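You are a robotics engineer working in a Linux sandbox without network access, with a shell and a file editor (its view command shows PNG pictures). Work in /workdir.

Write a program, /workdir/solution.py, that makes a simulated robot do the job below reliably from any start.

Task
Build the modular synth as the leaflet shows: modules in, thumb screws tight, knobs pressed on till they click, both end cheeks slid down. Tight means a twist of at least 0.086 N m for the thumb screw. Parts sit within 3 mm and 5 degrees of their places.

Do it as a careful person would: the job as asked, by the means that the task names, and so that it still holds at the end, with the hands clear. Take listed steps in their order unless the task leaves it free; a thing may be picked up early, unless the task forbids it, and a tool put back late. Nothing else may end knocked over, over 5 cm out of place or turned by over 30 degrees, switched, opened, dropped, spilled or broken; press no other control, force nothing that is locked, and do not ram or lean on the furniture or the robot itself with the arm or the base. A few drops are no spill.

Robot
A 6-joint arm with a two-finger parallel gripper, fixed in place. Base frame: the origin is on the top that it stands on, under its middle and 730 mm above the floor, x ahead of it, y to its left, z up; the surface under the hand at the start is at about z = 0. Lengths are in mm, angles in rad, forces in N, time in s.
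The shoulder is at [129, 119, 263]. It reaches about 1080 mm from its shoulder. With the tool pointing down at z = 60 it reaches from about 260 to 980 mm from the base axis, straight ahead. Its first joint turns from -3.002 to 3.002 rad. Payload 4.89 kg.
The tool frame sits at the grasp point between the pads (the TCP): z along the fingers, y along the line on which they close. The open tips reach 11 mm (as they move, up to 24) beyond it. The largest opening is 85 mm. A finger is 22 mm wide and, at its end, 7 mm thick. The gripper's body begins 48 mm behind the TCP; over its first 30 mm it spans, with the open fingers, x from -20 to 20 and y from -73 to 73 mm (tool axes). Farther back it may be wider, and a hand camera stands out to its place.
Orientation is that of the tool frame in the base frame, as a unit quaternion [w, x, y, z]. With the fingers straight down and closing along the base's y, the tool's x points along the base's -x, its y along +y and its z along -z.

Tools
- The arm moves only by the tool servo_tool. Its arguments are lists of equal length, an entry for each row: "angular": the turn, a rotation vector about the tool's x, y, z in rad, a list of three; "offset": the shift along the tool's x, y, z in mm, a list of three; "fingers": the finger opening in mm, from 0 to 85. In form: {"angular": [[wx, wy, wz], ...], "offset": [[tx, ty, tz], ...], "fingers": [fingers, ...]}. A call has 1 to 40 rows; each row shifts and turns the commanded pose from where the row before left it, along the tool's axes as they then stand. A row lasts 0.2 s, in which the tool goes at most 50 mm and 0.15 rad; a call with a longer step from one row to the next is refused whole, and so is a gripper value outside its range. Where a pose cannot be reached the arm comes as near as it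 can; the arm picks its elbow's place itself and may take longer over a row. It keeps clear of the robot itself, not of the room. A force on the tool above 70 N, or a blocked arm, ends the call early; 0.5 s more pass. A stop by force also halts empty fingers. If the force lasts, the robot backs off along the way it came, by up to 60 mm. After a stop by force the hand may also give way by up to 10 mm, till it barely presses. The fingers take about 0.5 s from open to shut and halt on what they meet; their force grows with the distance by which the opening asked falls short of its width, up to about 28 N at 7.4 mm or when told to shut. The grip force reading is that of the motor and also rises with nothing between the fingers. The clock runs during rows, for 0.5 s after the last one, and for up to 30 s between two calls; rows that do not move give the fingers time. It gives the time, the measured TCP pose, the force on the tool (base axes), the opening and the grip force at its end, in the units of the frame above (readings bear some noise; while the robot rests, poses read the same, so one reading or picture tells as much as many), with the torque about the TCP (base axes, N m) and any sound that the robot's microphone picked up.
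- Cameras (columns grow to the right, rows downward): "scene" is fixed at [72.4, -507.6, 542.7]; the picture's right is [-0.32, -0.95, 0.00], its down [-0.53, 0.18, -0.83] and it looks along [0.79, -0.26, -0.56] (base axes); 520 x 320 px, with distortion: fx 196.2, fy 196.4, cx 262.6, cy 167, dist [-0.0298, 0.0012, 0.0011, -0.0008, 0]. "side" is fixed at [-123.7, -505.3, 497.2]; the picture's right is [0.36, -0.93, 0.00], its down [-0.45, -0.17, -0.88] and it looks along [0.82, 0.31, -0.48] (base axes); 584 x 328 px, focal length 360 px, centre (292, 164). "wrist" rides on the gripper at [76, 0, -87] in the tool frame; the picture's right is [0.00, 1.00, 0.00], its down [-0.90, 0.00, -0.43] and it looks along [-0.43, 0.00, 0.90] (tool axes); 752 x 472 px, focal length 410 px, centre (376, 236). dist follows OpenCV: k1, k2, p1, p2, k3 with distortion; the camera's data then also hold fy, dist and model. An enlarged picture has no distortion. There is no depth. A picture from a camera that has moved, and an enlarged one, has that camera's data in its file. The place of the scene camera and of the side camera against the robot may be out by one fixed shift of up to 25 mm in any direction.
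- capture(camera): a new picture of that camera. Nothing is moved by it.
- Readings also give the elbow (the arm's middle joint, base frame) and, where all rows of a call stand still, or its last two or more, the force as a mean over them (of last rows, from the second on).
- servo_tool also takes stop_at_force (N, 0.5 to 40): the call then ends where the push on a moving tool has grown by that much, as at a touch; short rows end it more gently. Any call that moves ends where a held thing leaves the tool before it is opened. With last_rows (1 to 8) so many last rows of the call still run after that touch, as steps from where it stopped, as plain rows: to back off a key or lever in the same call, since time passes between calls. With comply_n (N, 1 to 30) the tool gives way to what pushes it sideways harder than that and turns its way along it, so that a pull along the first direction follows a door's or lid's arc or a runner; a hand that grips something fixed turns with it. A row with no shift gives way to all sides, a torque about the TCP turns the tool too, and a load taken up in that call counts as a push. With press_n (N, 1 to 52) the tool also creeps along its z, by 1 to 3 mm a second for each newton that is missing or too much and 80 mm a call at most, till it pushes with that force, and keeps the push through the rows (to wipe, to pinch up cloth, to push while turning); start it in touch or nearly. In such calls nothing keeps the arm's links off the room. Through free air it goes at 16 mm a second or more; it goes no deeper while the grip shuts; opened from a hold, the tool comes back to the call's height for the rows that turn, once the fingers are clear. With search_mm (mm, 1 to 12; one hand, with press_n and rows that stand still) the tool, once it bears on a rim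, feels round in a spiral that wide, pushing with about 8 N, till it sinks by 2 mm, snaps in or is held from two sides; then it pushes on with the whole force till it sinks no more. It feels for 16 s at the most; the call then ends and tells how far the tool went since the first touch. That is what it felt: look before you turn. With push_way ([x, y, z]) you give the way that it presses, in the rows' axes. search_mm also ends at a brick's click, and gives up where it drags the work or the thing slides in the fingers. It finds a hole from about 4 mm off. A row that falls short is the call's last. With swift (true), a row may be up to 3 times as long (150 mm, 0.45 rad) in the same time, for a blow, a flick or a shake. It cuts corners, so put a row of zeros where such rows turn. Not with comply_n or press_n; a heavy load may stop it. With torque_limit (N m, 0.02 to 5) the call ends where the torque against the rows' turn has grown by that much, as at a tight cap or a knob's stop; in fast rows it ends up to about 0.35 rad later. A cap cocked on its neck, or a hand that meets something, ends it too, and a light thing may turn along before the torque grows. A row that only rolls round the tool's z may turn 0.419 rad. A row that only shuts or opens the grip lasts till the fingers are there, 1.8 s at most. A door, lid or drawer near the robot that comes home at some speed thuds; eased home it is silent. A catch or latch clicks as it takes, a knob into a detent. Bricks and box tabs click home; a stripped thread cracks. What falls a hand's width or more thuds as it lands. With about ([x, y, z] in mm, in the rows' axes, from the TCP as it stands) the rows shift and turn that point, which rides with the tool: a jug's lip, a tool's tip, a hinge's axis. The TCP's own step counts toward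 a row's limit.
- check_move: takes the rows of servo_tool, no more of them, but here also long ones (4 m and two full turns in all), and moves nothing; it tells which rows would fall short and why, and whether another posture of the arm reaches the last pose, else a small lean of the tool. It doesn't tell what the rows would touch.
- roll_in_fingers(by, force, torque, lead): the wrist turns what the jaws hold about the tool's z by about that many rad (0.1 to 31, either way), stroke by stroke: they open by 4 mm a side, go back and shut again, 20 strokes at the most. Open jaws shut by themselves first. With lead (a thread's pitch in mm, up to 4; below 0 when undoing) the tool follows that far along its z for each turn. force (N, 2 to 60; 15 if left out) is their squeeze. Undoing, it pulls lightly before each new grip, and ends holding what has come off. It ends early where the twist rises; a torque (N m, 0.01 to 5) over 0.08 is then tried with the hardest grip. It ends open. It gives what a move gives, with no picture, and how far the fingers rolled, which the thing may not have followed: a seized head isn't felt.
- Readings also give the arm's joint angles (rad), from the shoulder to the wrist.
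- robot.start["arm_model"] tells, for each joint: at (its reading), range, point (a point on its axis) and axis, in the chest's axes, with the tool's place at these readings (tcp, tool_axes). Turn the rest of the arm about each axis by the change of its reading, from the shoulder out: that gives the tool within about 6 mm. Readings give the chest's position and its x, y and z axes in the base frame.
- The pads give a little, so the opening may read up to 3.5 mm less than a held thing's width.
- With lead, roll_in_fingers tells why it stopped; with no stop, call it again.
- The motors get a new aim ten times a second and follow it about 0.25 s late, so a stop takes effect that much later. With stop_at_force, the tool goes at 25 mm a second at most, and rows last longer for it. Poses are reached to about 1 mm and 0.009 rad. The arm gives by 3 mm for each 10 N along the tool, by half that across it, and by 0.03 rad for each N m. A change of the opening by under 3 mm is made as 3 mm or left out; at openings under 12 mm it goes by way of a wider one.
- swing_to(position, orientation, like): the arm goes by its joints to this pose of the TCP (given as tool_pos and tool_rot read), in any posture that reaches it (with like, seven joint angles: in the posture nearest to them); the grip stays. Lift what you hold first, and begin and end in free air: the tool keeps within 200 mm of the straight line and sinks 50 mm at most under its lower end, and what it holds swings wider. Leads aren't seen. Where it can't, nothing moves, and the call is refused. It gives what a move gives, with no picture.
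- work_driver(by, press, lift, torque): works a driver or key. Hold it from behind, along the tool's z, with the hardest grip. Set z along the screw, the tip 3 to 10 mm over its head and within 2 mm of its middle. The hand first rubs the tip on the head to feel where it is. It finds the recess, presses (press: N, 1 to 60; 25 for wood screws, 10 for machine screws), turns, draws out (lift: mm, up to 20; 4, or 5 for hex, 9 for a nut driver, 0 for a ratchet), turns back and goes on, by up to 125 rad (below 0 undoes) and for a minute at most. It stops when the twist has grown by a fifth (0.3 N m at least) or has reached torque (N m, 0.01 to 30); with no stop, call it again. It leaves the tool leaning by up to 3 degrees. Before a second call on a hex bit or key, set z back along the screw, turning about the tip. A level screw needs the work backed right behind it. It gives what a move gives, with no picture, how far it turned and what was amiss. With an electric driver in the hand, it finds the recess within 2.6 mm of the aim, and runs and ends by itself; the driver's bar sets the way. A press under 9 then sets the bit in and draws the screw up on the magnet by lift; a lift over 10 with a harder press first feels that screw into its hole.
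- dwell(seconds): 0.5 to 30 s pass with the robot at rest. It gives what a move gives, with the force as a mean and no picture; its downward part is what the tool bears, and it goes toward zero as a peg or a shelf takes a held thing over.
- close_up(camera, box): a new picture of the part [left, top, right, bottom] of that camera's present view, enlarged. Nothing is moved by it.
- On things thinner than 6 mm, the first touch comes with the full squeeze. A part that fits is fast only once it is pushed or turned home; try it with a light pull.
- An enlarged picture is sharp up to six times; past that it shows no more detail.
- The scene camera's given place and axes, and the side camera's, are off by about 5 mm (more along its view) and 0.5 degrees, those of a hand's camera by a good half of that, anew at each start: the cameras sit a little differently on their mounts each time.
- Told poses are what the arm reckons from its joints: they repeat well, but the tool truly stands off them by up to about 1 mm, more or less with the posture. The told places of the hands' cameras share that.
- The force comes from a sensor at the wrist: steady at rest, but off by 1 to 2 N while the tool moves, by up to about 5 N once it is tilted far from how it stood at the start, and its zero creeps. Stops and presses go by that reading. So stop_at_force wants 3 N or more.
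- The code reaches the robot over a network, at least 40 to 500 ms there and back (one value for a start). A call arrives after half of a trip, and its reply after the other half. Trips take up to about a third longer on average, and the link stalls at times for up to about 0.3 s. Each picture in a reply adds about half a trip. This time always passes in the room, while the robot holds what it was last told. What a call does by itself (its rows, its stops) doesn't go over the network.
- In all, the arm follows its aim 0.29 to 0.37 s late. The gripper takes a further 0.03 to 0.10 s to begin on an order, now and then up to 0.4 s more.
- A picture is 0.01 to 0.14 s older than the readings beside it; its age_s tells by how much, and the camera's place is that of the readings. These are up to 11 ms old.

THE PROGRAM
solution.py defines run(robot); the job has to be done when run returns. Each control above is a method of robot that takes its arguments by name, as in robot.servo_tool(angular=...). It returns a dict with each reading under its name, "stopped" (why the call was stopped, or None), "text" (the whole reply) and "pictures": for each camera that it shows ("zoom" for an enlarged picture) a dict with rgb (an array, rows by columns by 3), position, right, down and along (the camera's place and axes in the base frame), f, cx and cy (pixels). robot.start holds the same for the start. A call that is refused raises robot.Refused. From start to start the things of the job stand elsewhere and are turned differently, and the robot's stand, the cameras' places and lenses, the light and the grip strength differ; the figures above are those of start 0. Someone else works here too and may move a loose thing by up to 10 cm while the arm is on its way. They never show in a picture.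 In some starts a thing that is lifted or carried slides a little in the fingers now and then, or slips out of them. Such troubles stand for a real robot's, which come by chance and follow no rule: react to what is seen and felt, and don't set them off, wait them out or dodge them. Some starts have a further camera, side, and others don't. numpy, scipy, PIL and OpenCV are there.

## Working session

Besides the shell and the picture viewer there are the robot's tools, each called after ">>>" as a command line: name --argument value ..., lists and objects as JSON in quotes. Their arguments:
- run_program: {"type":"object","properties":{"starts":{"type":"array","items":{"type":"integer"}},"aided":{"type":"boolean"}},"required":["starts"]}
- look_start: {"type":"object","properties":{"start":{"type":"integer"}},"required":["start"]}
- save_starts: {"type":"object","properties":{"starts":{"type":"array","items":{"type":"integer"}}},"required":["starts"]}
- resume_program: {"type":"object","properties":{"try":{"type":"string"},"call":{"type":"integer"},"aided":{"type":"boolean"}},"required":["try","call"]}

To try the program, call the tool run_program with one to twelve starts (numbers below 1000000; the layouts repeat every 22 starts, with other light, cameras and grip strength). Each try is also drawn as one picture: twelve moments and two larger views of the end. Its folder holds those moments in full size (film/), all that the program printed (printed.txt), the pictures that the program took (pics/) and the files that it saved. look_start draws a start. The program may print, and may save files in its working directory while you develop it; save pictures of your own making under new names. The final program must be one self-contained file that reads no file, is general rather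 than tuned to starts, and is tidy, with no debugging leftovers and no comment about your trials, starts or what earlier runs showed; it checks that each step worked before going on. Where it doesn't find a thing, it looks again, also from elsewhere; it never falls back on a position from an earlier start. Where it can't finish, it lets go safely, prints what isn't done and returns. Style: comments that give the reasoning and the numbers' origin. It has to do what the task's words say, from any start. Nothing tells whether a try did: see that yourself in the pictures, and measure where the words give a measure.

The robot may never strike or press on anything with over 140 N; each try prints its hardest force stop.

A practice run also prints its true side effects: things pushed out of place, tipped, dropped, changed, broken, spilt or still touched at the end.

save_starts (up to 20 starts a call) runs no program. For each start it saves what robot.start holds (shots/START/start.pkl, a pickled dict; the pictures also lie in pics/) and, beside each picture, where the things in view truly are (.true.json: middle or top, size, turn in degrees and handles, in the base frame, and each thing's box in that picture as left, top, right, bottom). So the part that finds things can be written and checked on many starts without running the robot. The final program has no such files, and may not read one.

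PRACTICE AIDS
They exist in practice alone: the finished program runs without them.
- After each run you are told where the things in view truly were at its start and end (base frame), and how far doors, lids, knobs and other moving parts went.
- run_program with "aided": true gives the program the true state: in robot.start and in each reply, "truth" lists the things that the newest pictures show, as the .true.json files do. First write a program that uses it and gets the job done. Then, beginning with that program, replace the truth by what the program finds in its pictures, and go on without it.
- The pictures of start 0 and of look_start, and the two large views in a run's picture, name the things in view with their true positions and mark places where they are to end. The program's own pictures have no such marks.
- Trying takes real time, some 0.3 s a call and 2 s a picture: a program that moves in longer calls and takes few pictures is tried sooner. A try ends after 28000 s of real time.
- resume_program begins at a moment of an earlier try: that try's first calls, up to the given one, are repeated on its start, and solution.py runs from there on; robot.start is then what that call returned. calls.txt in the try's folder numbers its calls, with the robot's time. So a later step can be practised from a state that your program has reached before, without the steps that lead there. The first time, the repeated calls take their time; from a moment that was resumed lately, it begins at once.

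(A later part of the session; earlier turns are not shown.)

```bash
cd /workdir && cat src/70_job.py
```

```text
# ------------------------------------------------------------------------------------------------
# The job
# ------------------------------------------------------------------------------------------------

class Seat:
    """Where a part ends, in the skiff's frame.

    host is the seat of the module that the part goes into, if any. way lists the points (outward, up)
    by which it goes there: at the first it is about to meet what it fits into, and at the last the
    fingers let go.
    """

    def __init__(self, label, name, shape, frame, host, way):
        self.label, self.name, self.shape, self.frame, self.host, self.way = label, name, shape, frame, host, way


def list_seats():
    """The leaflet's steps in their order."""
    panel = RAIL_TOP + PANEL_THICK
    # A module's can has to pass between the rails, beside pins that end 59 mm up.
    modules = [Seat(f"{name} module", name, MODULE, flat(x, 0, 0, MODULE_SEATED), None,
                    [(0, 59 - MODULE_SEATED), (0, 0)]) for name, x in zip(MODULES, BAYS)]
    # A tight screw's collar lies on the panel. It stands by itself once its tip is 2 mm into the rail.
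    screws = [Seat(f"thumb screw of the {module.name}", "screw", SCREW, flat(x, HOLE_Y, 0, panel - 10), module,
                   [(0, 10), (0, 5.5)]) for module, x in zip(modules, BAYS)]
    # A knob clicks home just above the nut, 11.5 mm down the shaft.
    knobs = [Seat(f"{row} {name}", name, KNOB, flat(x, y, 0, panel + 3.5), module, [(0, 11.5), (0, 4)])
             for name, module, x in zip(KNOBS, modules, BAYS) for row, y in (("rear", SHAFT_Y), ("front", -SHAFT_Y))]
    # A cheek keeps off the rails' ends until the dovetail's tapered top is in its slot, and ends on the
    # floor plate. The inner finger cannot follow it below the panels.
    cheeks = [Seat(f"{end} cheek", "cheek", CHEEK, flat(side * (RAIL_END + CHEEK_HALF + 0.3), 0, yaw, FLOOR_TOP), None,
                   [(1.5, panel - FLOOR_TOP), (1.5, 40), (0, 35), (0, 9)])
              for end, side, yaw in (("left", -1, np.pi), ("right", 1, 0))]
    return modules + screws + knobs + cheeks


# Camera places (x, y, z, yaw, pitch) for an overview: two rows along the table, above the leaflet's
# top, and two views across it.
STATIONS = ((250, -130, 480, 0, 0.2), (430, -130, 480, 0, 0.2), (610, -130, 480, 0, 0.2), (790, -100, 410, 0, -0.1),
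            (830, -200, 400, -1.3, 0), (750, -400, 410, 0, -0.1), (600, -400, 480, 0, 0.2), (420, -400, 480, 0, 0.2),
            (240, -400, 480, 0, 0.2), (400, -130, 480, -1.8, 0.1))
# Each new overview is shifted and turned (x, y, yaw), so that it sees what was hidden before.
DETOURS = ((0, 0, 0), (-50, 50, -0.3), (25, -25, -0.5), (-20, 20, 0.25))
# Views (yaw, pitch, distance) that differ enough to tell the camera's error from the skiff's place.
SKIFF_VIEWS = ((-2.2, 0.1, 280), (-0.9, -0.45, 300), (-0.2, 0.45, 400), (0.9, 0, 240), (2.2, 0.1, 280))

# Where a part lands beside its hole, the aim is shifted by each of these in turn (mm towards the camera,
# and across). A picture tells least about the distance along its line of sight.
PROBES = ((0, 0), (0.5, 0), (-0.8, 0), (1.5, 0), (0, 1), (0, -1), (2.5, 0), (-1.8, 0), (1, 1), (1, -1), (3.5, 0),
          (-2.8, 0))

# A screw's tip feels for the panel this far along the rail from its hole.
BESIDE = 7.0

# Mishaps come singly, so a step that has failed this often will not work.
ATTEMPTS = 12

# The wrist's force reading is off by up to 2 N while it moves, so a touch is twice that.
TOUCH = 4.0
# The task asks for 0.086 N m; the wrist's reading of it wavers by about 0.02.
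TIGHT, PITCH = 0.11, 0.7


class Builder:
    def __init__(self, robot):
        self.arm, self.world = Arm(robot), World(Kinematics(robot.start))
        self.seats, self.finished = list_seats(), []
        self.surveys, self.is_calibrated, self.has_skiff = 0, False, False

    # ---- moving and looking ----

    def travel(self, goal, opening=None):
        arm = self.arm
        if opening is not None and arm.held is None:
            arm.opening = opening
        width = arm.held_width if arm.held else arm.opening
        # Still rows give the fingers time to narrow, and at the end they let the arm, which lags by a
        # third of a second, come to rest before a picture.
        narrowing = [arm.aimed] * 3 if arm.width > width + 10 else []
        try:
            arm.follow(narrowing + self.world.route(arm.aimed, arm.joints, goal, width, arm.held) + [goal])
        except Blocked:
            self.world.barred.append(goal)
            raise

    def pictures_from(self, poses, *things):
        """Pictures from those of the poses that the arm can get to."""
        pictures = []
        for tool in poses:
            if self.world.spare(tool, 85, self.world.things(), self.arm.held) >= 10:
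                self.travel(tool, 85.0)
                pictures.append(self.arm.picture(*things, margin=25))
        if len(pictures) < 3:
            raise Trouble("there are too few places to look from")
        return pictures

    def find_view(self, thing, liking, nearest=250):
        """Go to the free place that shows a thing best, and whose line of sight is liked most."""
        # After each mishap another side is preferred a little, in case the view was to blame.
        side = 0.12 * (self.surveys > 1) * heading(2.4 * self.surveys)
        for away in nearest * np.array([1, 1.3, 1.7]):
            views = [(worth + liking(sight) + side @ sight, tool)
                     for tool, sight, worth in self.world.views(thing, away)]
            if views:
                return self.travel(best(views)[1], 85.0)
        raise Trouble(f"there is no place to look at the {thing.name} from")

    def look_at(self, thing, liking=lambda sight: 0.0, nearest=250):
        self.find_view(thing, liking, nearest)
        return self.arm.picture(thing, margin=14)

    def look_from_both_sides(self, thing, across, slant, nearest=250):
        return [self.look_at(thing, lambda sight: min(side * sight @ across, slant), nearest) for side in (-1, 1)]

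    # ---- finding ----

    def survey(self):
        """Find the room, the skiff and all loose parts anew."""
        arm, world = self.arm, self.world
        x, y, aside = DETOURS[self.surveys % len(DETOURS)]
        self.surveys += 1
        if world.room is None:
            arm.rise(max(380 - arm.tool[2, 3], 0), 40)
        pictures = self.pictures_from(shift(np.add(place, (x, y, 0))) @ downward(yaw + aside, pitch) @ shift(-CAMERA_AT)
                                      for *place, yaw, pitch in STATIONS)
        if not self.is_calibrated:
            arm.lens.error = pose()
            # Most of the middle of the work space is bare table.
            tints = [picture.sample(level(0, 5)[40:85, 25:85], picture.tints) for picture in pictures]
            arm.lens.table = np.nanmedian(tints, axis=(0, 1, 2))
        if not self.has_skiff or support(world.assembly, pictures, world.around_assembly()) < SURE:
            self.locate_skiff(pictures)
        survey = Survey(pictures)
        room = Room(survey)
        fixed = [world.skiff, *map(world.seated, world.filled)]
        for thing in fixed:
            survey.strike(thing)
        wanted = world.wanted(self.seats)
        if arm.held:
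            wanted.remove(arm.held.name)
        world.strip, world.loose = find_parts(survey, wanted, [room.leaflet, *fixed])
        room.note_clutter(survey)
        world.room = room
        if world.modules == len(BAYS):
            world.loose[:0] = find_strays(pictures, wanted[:1], world.skiff, world.things())

    def locate_skiff(self, overview):
        """Find the skiff and which way round it stands, and on first sight calibrate the camera on it."""
        arm, world = self.arm, self.world
        survey, self.has_skiff = Survey(overview), False
        room = Room(survey)
        skiff = find_skiff(survey, skiff_with(world.modules))
        survey.strike(skiff)
        room.note_clutter(survey)
        world.room, world.skiff, world.strip, world.loose = room, Thing("skiff", SKIFF, skiff.frame), None, []
        top = apply(skiff.frame, RAIL_TOP * Z)
        outward = np.arctan2(top[1], top[0] - 60) - 0.25
        views = [aimed_at(top, outward + yaw, pitch, away) for yaw, pitch, away in SKIFF_VIEWS]
        pictures = self.pictures_from(views, skiff)
        ends = [fit_resting(end, pictures, [], reach=12) for end in (skiff, turned_round(skiff))]
        if not self.is_calibrated:
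            ends = [calibrate(arm.lens, ends[0], pictures)]
            ends.append(turned_round(ends[0]))
        skiff = max(ends, key=lambda end: evidence(end, pictures, []) if world.modules else hole_depth(end, pictures))
        if not self.is_calibrated:
            skiff = calibrate(arm.lens, skiff, pictures + overview)
        # The bare skiff's edges are all sharp, and bear it out by about 0.9.
        if support(skiff, pictures, []) < (SURE if world.modules else 0.6):
            raise Lost("what looked like the skiff is something else")
        world.skiff, self.is_calibrated, self.has_skiff = world.skiff.at(skiff.frame), True, True

    def inspect(self, part):
        """Look closely at a loose part: is it there, is it what it seemed, and which way round is it?"""
        world, name = self.world, part.name
        others = world.things(but=part)
        if part.shape is CHEEK:
            # The slot shows in a slanting view of a broad face, and the other face is plain.
            pictures = self.look_from_both_sides(part, part.frame[:3, 0], 0.6)
        else:
            pictures = [self.look_at(part)]
        worth, seen, least = 1.0, part, SURE
        if part.shape.flanks:
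            # A round thing may have rolled a little.
            middles = part.bulk, colour_middle(name, part.bulk, pictures[0])
            worth, seen = best(find_small(name, x, y, pictures, others) for x, y, _ in middles)
            # Its shaded flank may take on the table's colour, so clear edges make up for a faint patch.
            least = FAINT if support(seen, pictures, others) > 0.65 else SURE
        if seen.shape is MODULE and seen.stage > 0:
            seen = any_rest(seen, pictures, others)
        if seen.shape is KNOB and seen.stage == 1:
            # Only a look along a knob on its side tells which end has the bore.
            pictures = [self.look_at(seen, lambda sight: abs(sight @ seen.frame[:3, 2]))]
        if worth >= least and seen.shape is not SCREW:
            worth, seen = either_end(seen, pictures, others)
        if worth < least:
            part.name = "clutter"
            return False
        part.name, part.shape, part.frame = seen.name, seen.shape, seen.frame
        return seen.name == name

    def candidates(self, name):
        """The loose parts that a close look bears out as the kind wanted, the likeliest first.

        There are no more of them than empty seats; any further likeness belongs to something else.
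        """
        parts = (part for part in list(self.world.loose) if part.name == name and self.inspect(part))
        return itertools.islice(parts, self.world.wanted(self.seats).count(name))

    # ---- picking up and putting down ----

    def fetch(self, seat):
        """End up holding a part for the seat, in a grasp that can put it there."""
        place = self.world.place_of(seat)
        # At worst another part is moved out of the way, and this one is set down at every stage of RESTS.
        for _ in range(6):
            blocked = []
            for part in self.candidates(seat.name):
                grasp = self.world.direct_grasp(part, place)
                if grasp:
                    return self.take(part, grasp)
                if self.bring_nearer(part):
                    break
                blocked.append(part)
            else:
                blockers = (other for part in blocked for other in self.world.blockers(part, place))
                if not any(self.inspect(other) and self.bring_nearer(other) for other in blockers):
                    break
        self.world.barred.clear()
        if blocked:
            # The last stretch to a part goes by touch, so a cramped one is worth a try with less room.
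            self.world.caution = 0.4
        raise Lost(f"no {seat.name} was found that the hand can get at")

    def bring_nearer(self, part):
        """Move a part to a free place from which it can be taken to its seat. False if there is no way."""
        seat = next((seat for seat in self.seats if seat.name == part.name and seat not in self.world.filled), None)
        plan = seat and self.world.relay(part, self.world.place_of(seat))
        if plan:
            self.take(part, plan[0])
            self.put_down([plan[1]])
        return bool(plan)

    def take(self, part, grasp):
        arm, world = self.arm, self.world
        self.travel(grasp.hover, grasp.opening)
        pictures, others = [arm.picture(part)], world.things(but=part)
        seen = fit_resting(part, pictures, others, reach=4)
        if merit(seen, pictures, others) < FAINT:
            raise Lost(f"the {part.name} is no longer where it was")
        correction = seen.frame @ inverse(part.frame)
        tool, part.frame = correction @ grasp.tool, seen.frame
        touched = arm.along(between(correction @ grasp.hover, tool, 0.5), tool, step=5, touch=TOUCH)
        if touched and distance(arm.tool, tool) > 2.5:
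            self.back_out(grasp, f"the hand met something on its way to the {part.name}")
        arm.set_fingers(0.0)
        # A part that lies askew or has toppled may turn between the pads, and only needs to be held.
        low, high = (7, grasp.width + 9) if grasp.askew or part.stage else (grasp.width - 2.5, grasp.width + 2.5)
        if not low < arm.width < high:
            self.back_out(grasp, f"the fingers closed to {arm.width:.0f} mm on the {part.name}, not {grasp.width:.0f}")
        world.loose.remove(part)
        arm.held, arm.held_width = grasp.held, min(arm.width, grasp.width)
        arm.along(shift(UNSEAT * Z) @ tool, correction @ grasp.lifted, step=12)

    def back_out(self, grasp, reason):
        """Give up a grasp, and see to it that the next one is different."""
        self.world.barred.append(grasp.tool)
        self.arm.set_fingers(grasp.opening)
        self.arm.along(grasp.hover)
        raise Lost(reason)

    def measure_held(self, picture):
        arm = self.arm
        worth, seen = fit_held(arm.carried, picture.of_carried(), apply(arm.tool, (tip_depth(arm.held_width) - 6) * Z))
        if worth < SURE:
            raise Trouble(f"the {seen.name} does not sit in the fingers as it should")
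        arm.held = seen.at(inverse(arm.tool) @ seen.frame)

    def let_go(self):
        arm = self.arm
        part, arm.held = arm.carried, None
        arm.set_fingers(arm.held_width + LET_GO)
        arm.rise(70, 12)
        return part

    def put_down(self, places):
        """Set what is held on the table, in the first of the places that the hand can get to."""
        arm, world = self.arm, self.world
        for place in places:
            for tool in world.ways_to(place, arm.held, arm.held_width, world.things())[:1]:
                self.travel(shift(30 * Z) @ tool)
                arm.along(shift(-4 * Z) @ tool, step=2, touch=TOUCH)
                world.loose.insert(0, self.let_go().at(place.frame))
                return
        raise Trouble(f"there is no place to put the {arm.held.name} down")

    # ---- building ----

    def refit(self, seat, picture):
        """Refit the skiff, and the module that a seat belongs to."""
        world = self.world
        others = world.around_assembly()
        seen = fit(world.assembly, [picture], others, [[4, 0, 0, 0, 0, 0], [0, 4, 0, 0, 0, 0], [0, 0, 0, 0, 0, 0.02]],
                   world.seated(seat).middle, reach=4)
        if support(seen, [picture], others) < SURE:
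            raise Lost("the skiff is no longer where it was")
        world.skiff = world.skiff.at(seen.frame)
        if seat.host:
            module = fit_resting(world.seated(seat.host), [picture], world.things(but=seat.host), reach=1.5)
            world.offsets[seat.host] = inverse(world.skiff.frame) @ module.frame @ inverse(seat.host.frame)

    def measure_skiff(self, seat):
        """Measure a seat and what the hand holds in one picture, so that they share its errors."""
        arm = self.arm
        picture = arm.picture(self.world.seated(seat.host or seat), *[arm.carried] if arm.held else [], margin=15)
        if arm.held:
            self.measure_held(picture)
        self.refit(seat, picture)

    def measure_hole(self, seat):
        """Where a screw's hole shows, from where it was thought to be, while the tip rests beside it.

        The camera sees a held screw at a flat slant, at which height and distance cannot be told apart.
        With the tip and the hole in one plane, a picture gives the step between them all the same.
        """
        arm, world = self.arm, self.world
        picture = arm.picture(arm.carried, margin=12)
        self.measure_held(picture)
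        module, tip = world.seated(seat.host), arm.carried.frame[:3, 3]
        sight, above = tip - picture.eye, apply(inverse(module.frame), tip)[2] - PANEL_TOP
        if abs(above) > 3.5:
            raise Trouble(f"the screw's tip met something {above:.0f} mm above the panel")
        guess = module.at(shift(above * sight / sight[2]) @ module.frame)
        seen = fit(guess, [picture], world.things(but=seat.host), [[2, 0, 0, 0, 0, 0], [0, 2, 0, 0, 0, 0]], reach=2)
        return seen.middle - module.middle

    def aim(self, seat, offset, near=None):
        """The tool pose, turned like the present one, that has the held part at an offset from its seat."""
        arm, frame = self.arm, self.world.seated(seat).frame @ shift(offset)
        if seat.shape.flanks:
            frame = frame @ turn(yaw_of(inverse(frame) @ (arm.aimed if near is None else near) @ arm.held.frame) * Z)
        return frame @ inverse(arm.held.frame)

    def lower(self, seat, miss):
        """Try to lower the held part into its seat. If it lands on something else, lift it off again."""
        arm, ((outward, meets), *_, (_, last)) = self.arm, seat.way
        arm.along(self.aim(seat, (outward, 0, meets + 5)), step=10, touch=2 * TOUCH)
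        self.measure_skiff(seat)
        # A part that ends on something is sent 2 mm farther, so that the touch tells when it is there.
        way = [(outward, meets + 3), *seat.way[:-1], (0, last or -2)]
        stops = [self.aim(seat, (x + miss[0], miss[1], z)) for x, z in way]
        arm.along(stops[0], step=4)
        arm.along(*stops[1:], step=1.5, touch=2.5 * TOUCH)
        self.measure_held(arm.picture(arm.carried))
        height = (inverse(self.world.seated(seat).frame) @ arm.carried.frame)[2, 3]
        if height > last + 2.5:
            arm.rise(meets + 5 - height, 4)
        return height <= last + 2.5

    def thread(self, seat, miss):
        """Try to stand the held screw in its hole. If it lands on the rim, lift it off again."""
        arm, ((_, meets), (_, last)) = self.arm, seat.way
        arm.along(self.aim(seat, (BESIDE, 0, meets + 5)), step=10, touch=2 * TOUCH)
        if not arm.along(self.aim(seat, (BESIDE, 0, meets - 7)), step=1.5, touch=TOUCH):
            raise Trouble("the screw's tip does not find the panel")
        error, panel = shift(self.measure_hole(seat)), arm.carried.frame[2, 3]
        arm.along(shift(3 * Z) @ arm.aimed, error @ self.aim(seat, (*miss, meets + 3)), step=4)
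        arm.along(error @ self.aim(seat, (*miss, last - 1)), step=1.5, touch=1.5 * TOUCH)
        # On the rim of the rail's hole, the tip gets up to 3.2 mm under the panel's top.
        depth = panel - arm.carried.frame[2, 3]
        if depth < 3.9:
            arm.rise(depth + 5, 4)
        return depth >= 3.9

    def insert(self, seat):
        """Bring the held part into its seat and let go."""
        arm, world = self.arm, self.world
        ways = world.ways_to(world.place_of(seat), arm.held, arm.held_width, world.things())
        if not ways:
            raise Trouble(f"the {seat.name} cannot be put in as it is held")
        outward, meets = seat.way[0]
        self.travel(self.aim(seat, (outward, 0, meets + 40), ways[0]))
        self.measure_skiff(seat)
        attempt = self.thread if seat.shape is SCREW else self.lower
        x, y, _ = apply(inverse(world.seated(seat).frame) @ arm.tool, CAMERA_AT)
        if not any(attempt(seat, turn(np.arctan2(y, x) * Z)[:2, :2] @ miss) for miss in PROBES):
            raise Trouble(f"the {seat.label} does not go in")
        self.let_go()
        world.filled.append(seat)

    def measure_seated(self, seat):
        """How far above its seat a part is. Raises Lost if it is not there."""
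        world = self.world
        self.find_view(world.seated(seat), lambda sight: min(np.hypot(*sight[:2]), 0.7))
        pictures = [self.arm.picture(world.seated(seat.host or seat), margin=25)]
        if seat.host:
            self.refit(seat, pictures[0])
        part, others, rise = world.seated(seat), world.things(but=seat), seat.way[-1][1] / 2
        seen = fit(part.at(shift(rise * Z) @ part.frame), pictures, others,
                   [[0, 0, rise + 3, 0, 0, 0], [0.5, 0, 0, 0, 0, 0], [0, 0.5, 0, 0, 0, 0]], reach=rise + 3)
        if not seat.host:
            # From a slant, a shift looks much like a rise. A module has play, and may nudge the skiff.
            slid = fit_resting(part, pictures, others, 4)
            seen = slid if support(slid, pictures, others) > support(seen, pictures, others) + 0.08 else seen
        if merit(seen, pictures, others) < FAINT:
            world.filled.remove(seat)
            raise Lost(f"the {seat.label} is not in its place")
        return seen.frame[2, 3] - part.frame[2, 3]

    def hand_over(self, point, opening, rise, yaws):
        """Bring the fingertips, pointing down, to rise mm above a point. Returns their pose at the point."""
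        world, things = self.world, self.world.things()
        poses = [shift(point) @ downward(yaw, pitch) @ shift(-tip_depth(opening) * Z)
                 for pitch in (0, -0.15, -0.3) for yaw in yaws]
        free = [tool for tool in poses
                if world.spare_along([shift(up * Z) @ tool for up in (3, 15, rise)], opening, things) >= 0]
        if not free:
            raise Trouble("the hand cannot get at the skiff from above")
        tool = min(free, key=lambda tool: abs(world.kinematics.solve(tool)[5]) + 100 * (1 + tool[2, 2]))
        self.travel(shift(rise * Z) @ tool, opening)
        return tool

    def tighten(self, seat, height):
        """Turn a screw by its head until the twist has risen to TIGHT."""
        arm, world = self.arm, self.world
        # The tips stay 4 mm above the panel when the screw is down.
        grip = apply(world.seated(seat).frame, (0, 0, 14.5 + height))
        tool = self.hand_over(grip, 28.0, 45, yaw_of(world.skiff.frame) + np.arange(8) * np.pi / 4)
        before = world.seated(seat).frame
        self.measure_skiff(seat)
        tool = shift(world.seated(seat).frame[:3, 3] - before[:3, 3]) @ tool
        if arm.along(shift(20 * Z) @ tool, tool, step=4, touch=TOUCH):
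            raise Trouble(f"the hand met something on its way to the {seat.label}")
        stopped = None
        for _ in range(6):
            stopped = stopped or arm.call("roll_in_fingers", by=25, force=15, torque=TIGHT, lead=PITCH)
        arm.opening = arm.width
        arm.rise(60, 15)
        if "torque asked" not in (stopped or ""):
            raise Trouble(f"the {seat.label} did not come tight: {stopped}")

    def press(self, seat, height, force):
        """Push a part down with the closed fingertips."""
        arm, world = self.arm, self.world
        top = apply(world.seated(seat).frame, (0, 0, seat.shape.high[2]))
        tool = self.hand_over(top + max(height, 0) * Z, 0.0, 30, yaw_of(world.skiff.frame) + np.arange(4) * np.pi / 2)
        arm.along(shift(4 * Z) @ tool, step=8, touch=TOUCH)
        # The arm gives by 0.3 mm for each newton.
        arm.along(shift(-(max(height, 0) + 0.3 * force + 4) * Z) @ tool, step=1.5, touch=force)
        arm.along(shift(40 * Z) @ tool, step=15)

    def finish(self, seat, sounds):
        """Do what a part needs after it is let go, and check that it is home."""
        arm = self.arm
        height = self.measure_seated(seat)
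        for force in (22, 28, 34):
            if seat.shape is SCREW:
                self.tighten(seat, height)
            elif seat.shape is KNOB or height > 1.5:
                self.press(seat, height, force)
            else:
                return
            height = self.measure_seated(seat)
            if height < 1.5 and (seat.shape is not KNOB or any("snap" in sound for sound in arm.heard[sounds:])):
                return
        raise Trouble(f"the {seat.label} is not home: it stands {height:.1f} mm high")

    def withdraw(self):
        """Back off upward from wherever a step broke off. No plan is needed for the way just come."""
        arm = self.arm
        with contextlib.suppress(Trouble):
            # A grasp that broke off half done is undone first, or the part would drop later on.
            if arm.held is None and arm.opening < arm.width - 3:
                arm.set_fingers(arm.width + LET_GO)
            arm.along(shift(np.clip(200 - arm.tool[2, 3], 0, 70) * Z) @ arm.aimed, step=5, touch=3 * TOUCH)

    def unburden(self, seat):
        """Set down what is held, if possible so that it can be taken straight to its seat again."""
        part, world = self.arm.carried, self.world
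        stopovers = world.stopovers(part.shape, RESTS[part.shape][0][0], world.free_spots(None))
        good = (stopover for stopover in stopovers if world.leads_on(part, world.place_of(seat), stopover))
        self.put_down(itertools.chain(good, world.last_resorts(part)))

    def build(self, seat):
        """One step of the leaflet. After a mishap, everything is looked for anew."""
        arm, world, sounds, trouble = self.arm, self.world, len(self.arm.heard), None
        for _ in range(ATTEMPTS):
            try:
                if trouble or not self.has_skiff:
                    self.survey()
                # A fresh grasp is the cure for a part that sits badly in the fingers.
                if arm.held and not isinstance(trouble, Lost):
                    self.unburden(seat)
                if seat not in world.filled:
                    if arm.held is None:
                        self.fetch(seat)
                    sounds = len(arm.heard)
                    self.insert(seat)
                self.finish(seat, sounds)
                self.finished.append(seat)
                world.barred, world.caution = [], 1.0
                return
            except Trouble as latest:
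                trouble = latest
                print(f"{seat.label}: {trouble}")
                self.withdraw()
        raise Trouble(f"giving up on the {seat.label}")

    def review(self):
        """Look over the whole synth, and name each seat whose part does not show in it."""
        world = self.world
        pictures = self.look_from_both_sides(world.assembly, world.skiff.frame[:3, 1], 0.3, 330)
        for seat in self.seats:
            part, others = world.seated(seat), world.things(but=seat)
            if max(support(fit_resting(part, [picture], others, 2), [picture], others) for picture in pictures) < SURE:
                yield seat

    def work(self):
        for seat in self.seats:
            self.build(seat)
        for seat in self.review():
            self.finished.remove(seat)
            self.build(seat)

    def leave(self):
        """End with empty hands, clear of the work."""
        if self.arm.held:
            self.put_down(self.world.last_resorts(self.arm.carried))
        self.travel(HUB, 85.0)


def run(robot):
    builder = Builder(robot)
    for stage in (builder.work, builder.leave):
        try:
            stage()
        except Trouble as trouble:
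            print(trouble)
    left = [seat.label for seat in builder.seats if seat not in builder.finished]
    print("Not done: " + ", ".join(left) if left else "The synth is built.")
```

```bash
cd /workdir && cat src/60_arm.py && cat src/00_head.py && cat dev_tail.py && cat t27.py && cat rs.py && ls runs/031_start85 | head -50
```

```text
# ------------------------------------------------------------------------------------------------
# The arm: moves, the gripper and the wrist camera
# ------------------------------------------------------------------------------------------------

class Arm:
    def __init__(self, robot):
        self.robot, self.reading, self.lens = robot, robot.start, Lens()
        # Rows count from the commanded pose, which the arm only follows in steps of 1 mm and
        # 0.009 rad. Keeping track of it stops those steps from adding up.
        self.aimed, self.opening = self.tool, min(self.width, 85.0)
        # What the fingers hold, as a thing in the tool frame, and how wide it was when they closed.
        self.held, self.held_width = None, 0.0
        self.heard = []
        first = Picture(robot.start["pictures"]["wrist"], self.lens, self.tool, self.width)
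        self.camera_in_tool, self.optics = inverse(self.tool) @ first.told, (first.size, first.focal)

    @property
    def tool(self):
        w, x, y, z = self.reading["tool_rot"]
        return pose(Rotation.from_quat([x, y, z, w]).as_matrix(), self.reading["tool_pos"])

    @property
    def joints(self):
        return np.delete(self.reading["joint angles"], 2)

    @property
    def width(self):
        return self.reading["gripper_width"]

    @property
    def carried(self):
        return self.held.at(self.tool @ self.held.frame)

    def call(self, name, aimed=None, **arguments):
        try:
            self.reading = getattr(self.robot, name)(**arguments)
        except self.robot.Refused as refusal:
            raise Trouble(f"{name} was refused: {refusal}") from refusal
        arrived = aimed is not None and not self.reading["stopped"] and "out of reach" not in self.reading["text"]
        # The arm stands within half a step of its commanded pose; any more is an error of the tracking.
        ahead = inverse(self.tool) @ aimed if arrived else pose()
        offset, angular = ahead[:3, 3].clip(-0.6, 0.6), turn_between(pose(), ahead).clip(-0.005, 0.005)
        self.aimed = self.tool @ shift(offset) @ turn(angular)
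        self.heard += [row for row in self.reading["text"].splitlines() if row.startswith("heard")]
        # Even a module's panel or a screw's shank would keep the fingers 2 mm apart.
        if self.held is not None and self.width < 1.2:
            name, self.held = self.held.name, None
            raise Lost(f"the {name} left the fingers")
        return self.reading["stopped"]

    def follow(self, poses, touch=None):
        """Go through the poses. With touch, stop where the push grows by that many N and say if it did."""
        poses = [self.aimed, *poses]
        for first in range(0, len(poses) - 1, 40):
            pairs = list(zip(poses[first:first + 40], poses[first + 1:]))
            stopped = self.call(
                "servo_tool", pairs[-1][1], angular=[turn_between(*pair).tolist() for pair in pairs],
                offset=[(inverse(here) @ there)[:3, 3].tolist() for here, there in pairs],
                fingers=[float(self.opening)] * len(pairs), **({"stop_at_force": touch} if touch else {}))
            if stopped and touch:
                return True
            if stopped:
                raise Blocked(f"a move was stopped: {stopped}")
        if distance(self.tool, poses[-1]) > 12:
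            self.aimed = self.tool
            raise Blocked("a move fell short")
        return False

    def along(self, *goals, step=20.0, touch=None):
        """Go in straight lines through the goals, by step mm a row."""
        legs = zip([self.aimed, *goals], goals)
        return self.follow([row for leg in legs for row in straight(*leg, step)] + [goals[-1]], touch)

    def rise(self, height, step=20.0):
        self.along(shift(height * Z) @ self.aimed, step=step)

    def set_fingers(self, opening):
        self.opening = opening
        self.follow([self.aimed] * 3)

    def picture(self, *things, margin=10.0):
        """A new wrist picture: the whole view, or enlarged so that things and a margin round them fill it."""
        if things:
            size, focal = self.optics
            into = inverse(self.tool @ self.camera_in_tool @ self.lens.error)
            local = np.vstack([apply(into @ thing.frame, thing.shape.points) for thing in things])
            depth = np.maximum(local[:, 2:], 30)
            low, high = (np.clip(pick(size / 2 + focal * (local[:, :2] + side * margin) / depth, axis=0), 0, size)
                         for pick, side in ((np.min, -1), (np.max, 1)))
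            # Enlarging shows more detail up to six times.
            half = size / 2 * max(((high - low) / size).max(), 1 / 5.5)
            middle = np.clip((low + high) / 2, half, size - half)
            corners = np.rint(np.r_[middle - half, middle + half]).astype(int).tolist()
            data = self.robot.close_up(camera="wrist", box=corners)["pictures"]["zoom"]
        else:
            data = self.robot.capture(camera="wrist")["pictures"]["wrist"]
        return Picture(data, self.lens, self.tool, self.width, self.held and self.carried)
"""Builds the modular synth: four modules, four thumb screws, eight knobs and two end cheeks.

Only the wrist camera is used. An overview from ten places finds the parts by their colours; each one is
then measured from close by, by laying the edges of its known shape on the picture. A planner picks a
grasp that also works at the part's seat, and where there is none, it first sets the part down in a free
place. Part and seat are measured together just before they meet, the last millimetres go by touch, and
every step is checked before the next one begins. After any mishap the table is looked over anew.
"""



# ======================= DEV HARNESS (not in the final program) =======================
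import pickle, io, base64, time, traceback, zlib
np.set_printoptions(precision=1, suppress=True, linewidth=200)
_SH = dict(SKIFF=SKIFF, MODULE=MODULE, CHEEK=CHEEK, SCREW=SCREW, KNOB=KNOB, STRIP=STRIP, LEAFLET=LEAFLET, **{f'sk{i}': skiff_with(i) for i in range(5)})
_D = dict(calls=0, pics=0, depth=0, t=0., events=[], truth=None, b=None)
_F = open('log.txt', 'w')
def _log(*a): print(f"{_D['calls']:4d} p{_D['pics']:<3d} {_D['t']:6.0f} " + ' ' * _D['depth'], *a, file=_F, flush=True)
def _enc(o):
    b = _D['b']
    if isinstance(o, Thing): return ('T', o.name, next((k for k, v in _SH.items() if v is o.shape), None), o.frame)
    if isinstance(o, Seat): return ('S', b.seats.index(o))
    if isinstance(o, Picture): return ('P', o.index, o.tool, o.opening_, [_enc(t) for t in o.blinds[1:]])
    if isinstance(o, (list, tuple)): return [_enc(x) for x in o]
    return o
def _dec(o, b):
    if isinstance(o, tuple) and o[0] == 'T': return Thing(o[1], _SH.get(o[2], SKIFF), o[3])
    if isinstance(o, tuple) and o[0] == 'S': return b.seats[o[1]]
    if isinstance(o, list): return [_dec(x, b) for x in o]
    return o
def _snap(b):
    w = b.world
    return dict(lens=dict(b.arm.lens.__dict__), held=_enc(b.arm.held), held_width=b.arm.held_width, opening=b.arm.opening, surveys=b.surveys, finished=_enc(b.finished), cam=b.arm.camera_in_tool, focal=b.arm.optics,
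                room=w.room and {k: _enc(v) for k, v in w.room.__dict__.items()}, offsets=[(_enc(k), v) for k, v in w.offsets.items()], kin=dict(w.kinematics.__dict__),
                world={k: _enc(getattr(w, k)) for k in ('skiff', 'strip', 'loose', 'filled')})
def _restore(b, s):
    w = b.world; b.arm.lens.__dict__.update(s['lens']); b.arm.held = _dec(s['held'], b); b.arm.held_width = s['held_width']; b.arm.opening = s['opening']; b.surveys = s['surveys']; b.is_calibrated = b.has_skiff = True; b.finished = _dec(s['finished'], b)
    b.arm.camera_in_tool = s['cam']; b.arm.optics = s['focal']; w.kinematics.__dict__.update(s['kin'])
    if s['room']: w.room = Room.__new__(Room); w.room.__dict__.update({k: _dec(v, b) for k, v in s['room'].items()})
    for k, v in s['offsets']: w.offsets[_dec(k, b)] = v
    for k, v in s['world'].items(): setattr(w, k, _dec(v, b))
def _say(o):
    if isinstance(o, Thing):
        f = o.frame; return f"<{o.name} {o.middle} yaw {yaw_of(f) / DEG:.1f} z{np.round(f[:3, 2], 2).tolist()}>" if abs(f[2, 2]) < .9999 else f"<{o.name} {o.middle} yaw {yaw_of(f) / DEG:.1f}>"
    if isinstance(o, Seat): return o.label
    if isinstance(o, tuple) and len(o) == 2: return str(o)
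    if isinstance(o, Grasp): return f"grasp(tilt {np.arccos(min(1, -o.tool[2, 2])) / DEG:.0f} w{o.width} o{o.opening} askew {o.askew})"
    if isinstance(o, (float, np.floating)): return f"{o:.2f}"
    if isinstance(o, (bool, int, str)) or o is None: return str(o)
    return '.'
_TR = {}; _REAL = collections.Counter()
def _odd(T):
    for t in T or []:
        k = (t['name'], tuple(np.round(np.array(t['centre']) / 6)))
        tl = t.get('tilt') or 0
        if k not in _TR and (8 < tl if 'screw' not in t['name'] else 8 < tl < 80 or tl > 100): _log('ODD', t['name'], t['centre'], t['yaw'], tl)
        _TR[k] = 1
class _Proxy:
    def __init__(s, r): s._r = r; s.start = r.start; s.Refused = r.Refused
    def __getattr__(s, n):
        def f(**k):
            w0 = time.time(); r = getattr(s._r, n)(**k); _REAL[n] += time.time() - w0; _D['calls'] += 1; _D['t'] = r.get('t', _D['t'])
            if r.get('pictures'): _D['pics'] += 1; _D['truth'] = r.get('truth'); _odd(r.get('truth'))
            else:
                extra = [l for l in r['text'].splitlines() if l.startswith(('heard', 'fingers rolled', 'out of reach'))]
                _log(f"~{n[:5]} n{len(k.get('fingers', []))} f{k.get('stop_at_force', '')} -> {r['tool_pos']} w{r['gripper_width']} F{r['force']}", (r['stopped'] or '')[:70], *extra)
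            return r
        return f
_pinit = Picture.__init__
def _pi(s, data, lens, tool, opening, *a): _pinit(s, data, lens, tool, opening, *a); s.index = _D['pics']; s.opening_ = opening
Picture.__init__ = _pi
def _wrap(cls, name):
    f = getattr(cls, name)
    def g(s, *a, **k):
        if name in ('build', 'insert', 'finish', 'take') and _D['b']:
            open(f"state_{_D['calls']:04d}_{name}.pkl", 'wb').write(zlib.compress(pickle.dumps(_snap(_D['b'])))) if name == 'build' else None
        _log(name, *map(_say, a)); _D['depth'] += 1; t0 = time.process_time()
        try:
            r = f(s, *a, **k)
            if name == 'survey':
                _log('lens', s.arm.lens.error[:3, 3], 'skiff', _say(s.world.skiff), 'far', s.world.room.far, 'leaflet', s.world.room.leaflet.frame[:2, 3]); _log('loose', ' '.join(f"{p.name}{np.round(p.middle[:2]).astype(int).tolist()}{'s%d' % p.stage if p.stage else ''}" for p in s.world.loose))
            if name == 'measure_held': _log('held', s.arm.held.frame[:3, 3], np.round(s.arm.held.frame[:3, 2], 3).tolist(), _say(s.arm.carried), _true(s.arm.carried))
            if name == 'refit': _log('skiff', _say(s.world.skiff), 'seat', _say(s.world.seated(a[0])))
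            if name == 'measure_hole': _log('hole', r)
            if name in ('thread', 'lower'): _log('->', r, 'height', f"{(inverse(s.world.seated(a[0]).frame) @ s.arm.carried.frame)[2, 3]:.1f}")
            if name == 'inspect': _log('->', r, _say(a[0]), _true(a[0]))
            if name == 'measure_seated': _log('->', _say(r), _true(s.world.seated(a[0])))
            return r
        except Trouble as e:
            if not hasattr(e, 'seen'): e.seen = 1; _log('!!!', type(e).__name__, e)
            raise
        finally: _D['depth'] -= 1
    setattr(cls, name, g)
def _true(th):
    T = [t for t in _D['truth'] or [] if th.name in t['name']]
    if not T: return ''
    t = min(T, key=lambda t: np.linalg.norm(np.array(t['centre']) - th.middle)); return f"TRUE {t['centre']} yaw {t['yaw']} tilt {t.get('tilt')}"
for _n in _WRAP:
    if hasattr(Builder, _n): _wrap(Builder, _n)
def _spy(name):
    f = globals()[name]
    def g(thing, pictures, others):
        r = f(thing, pictures, others); who = traceback.extract_stack(limit=2)[0].name
        if hasattr(Builder, who) and 1:
            _log(f"{name} {r:.2f} in {who}"); _D['events'].append((who, name, r, _enc(thing), _enc(pictures), _enc(others), dict(pictures[0].lens.__dict__)))
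        return r
    globals()[name] = g
_spy('support'); _spy('merit')
_bo = best_of
def best_of(guesses, pictures, others, *a, **k):
    r = _bo(guesses, pictures, others, *a, **k)
    if len(pictures) < 4: _log(f"best_of {r[0]:.2f} {r[1].name}"); _D['events'].append(('inspect', 'merit', r[0], _enc(r[1]), _enc(pictures), _enc(others), dict(pictures[0].lens.__dict__)))
    return r
_fh = fit_held
def fit_held(thing, picture, pads):
    r = _fh(thing, picture, pads); _log(f"fit_held {r[0]:.2f} moved {distance(r[1].frame, thing.frame):.1f} {np.linalg.norm(turn_between(r[1].frame, thing.frame)) / DEG:.1f}deg"); _D['events'].append(('held', 'support', r[0], _enc(r[1]), _enc([picture]), [], dict(picture.lens.__dict__))); return r
_ee = either_end
def either_end(part, pictures, others):
    r = _ee(part, pictures, others); _log(f"either_end {r[0]:.2f} {_say(r[1])} stage {r[1].stage}"); _D['events'].append(('either', 'merit', r[0], _enc(r[1]), _enc(pictures), _enc(others), dict(pictures[0].lens.__dict__))); return r
_binit = Builder.__init__
def _bi(s, robot):
    if _STATE:
        st = pickle.loads(zlib.decompress(base64.b64decode(_STATE))); robot.start = dict(robot.start, **pickle.loads(base64.b64decode(_START)))
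    _binit(s, robot); _D['b'] = s
    if _STATE: _restore(s, st)
    if _ONLY: s.seats[:] = s.seats[:_ONLY]
Builder.__init__ = _bi
_build = Builder.build
def _b2(s, seat, *a):
    if _STATE and seat in s.finished and not _D.get('begun'): return
    _D['begun'] = 1
    return _build(s, seat, *a)
Builder.build = _b2
_run = run
def run(robot):
    t0 = time.time()
    try: _run(_Proxy(robot))
    except Exception: _log(traceback.format_exc()); print(traceback.format_exc()[-900:])
    finally:
        pickle.dump(_D['events'], open('events.pkl', 'wb')); print(f"calls {_D['calls']} pics {_D['pics']} t {_D['t']:.0f} real {time.time() - t0:.0f} cpu {time.process_time():.0f} from {time.strftime('%H:%M', time.gmtime(t0))}"); _log({k: round(v) for k, v in _REAL.items()})
import t25
from t25 import *
from rs import restore
def load_case(run,pic,who):
    R=Run(run); w,r,th,P,O=list(R.events(who=who,pics=[pic]))[-1]
    if who==['inspect']: w,r,th,P,O=max(R.events(who=who,pics=[pic]),key=lambda e:e[1])
    b=restore(sorted(glob.glob(f'runs/{run}/state_*'))[-1] if run.endswith('56') else f'runs/{run}/state_0243_build.pkl'); W=b.world
    W.loose=[th]+[o for o in O if o.shape in (CHEEK,KNOB,SCREW) and o.middle[2]<40]; W.room.leaflet=next(o for o in O if o.name=='leaflet')
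    return W,th,next(s for s in b.seats if s not in W.filled),b.seats
if __name__=='__main__':
  for a in (('027_start56',122,['either']),('027_start49',79,['inspect'])):
    W,part,seat,seats=load_case(*a); others=W.things(but=part); res=[]
    print(a,part.middle,part.frame[:3,2],'leaflet',W.room.leaflet.frame[:3,3],'side',W.room.side,seat.label)
    for askew in (0,1):
        for cost,tool,width,held in grips_on(part,askew):
            if W.kinematics.solve(tool) is not None: res.append((*detail(W,part,tool,width+6,others),askew,width,tool,cost))
    res.sort(key=lambda r:-r[0]); print(len(res),'reachable')
    for r in res[:6]: print('  ',round(r[0],1),r[1],r[2],r[3],r[4][:3,2],r[4][:3,0],round(r[5],1),'all',round(W.spare(r[4],r[3]+6,others+[part]),1))
    print(len(list(W.any_grasps(part))))
"""restore a Builder offline from a state file"""
from dv import *
import zlib,types
def dec(o,b):
    if isinstance(o,tuple) and o[0]=='T': return Thing(o[1],SHP.get(o[2],SKIFF),o[3])
    if isinstance(o,tuple) and o[0]=='S': return b.seats[o[1]]
    if isinstance(o,list): return [dec(x,b) for x in o]
    return o
def restore(path):
    s=pickle.loads(zlib.decompress(open(path,'rb').read())); b=Builder.__new__(Builder); b.seats=list_seats()
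    k=Kinematics.__new__(Kinematics); k.__dict__.update(s['kin']); w=b.world=World(k)
    w.room=Room.__new__(Room); w.room.__dict__.update({k:dec(v,b) for k,v in s['room'].items()})
    for k,v in s['offsets']: w.offsets[dec(k,b)]=v
    for k,v in s['world'].items(): setattr(w,k,dec(v,b))
    b.lens=Lens(); b.lens.__dict__.update(s['lens']); return b
calls.txt
events.pkl
film
film.png
log.txt
pics
printed.txt
solution.py
state_0000_build.pkl
state_0049_build.pkl
state_0067_build.pkl
state_0085_build.pkl
state_0103_build.pkl
state_0141_build.pkl
state_0179_build.pkl
state_0217_build.pkl
state_0387_build.pkl
state_0411_build.pkl
state_0435_build.pkl
state_0459_build.pkl
```

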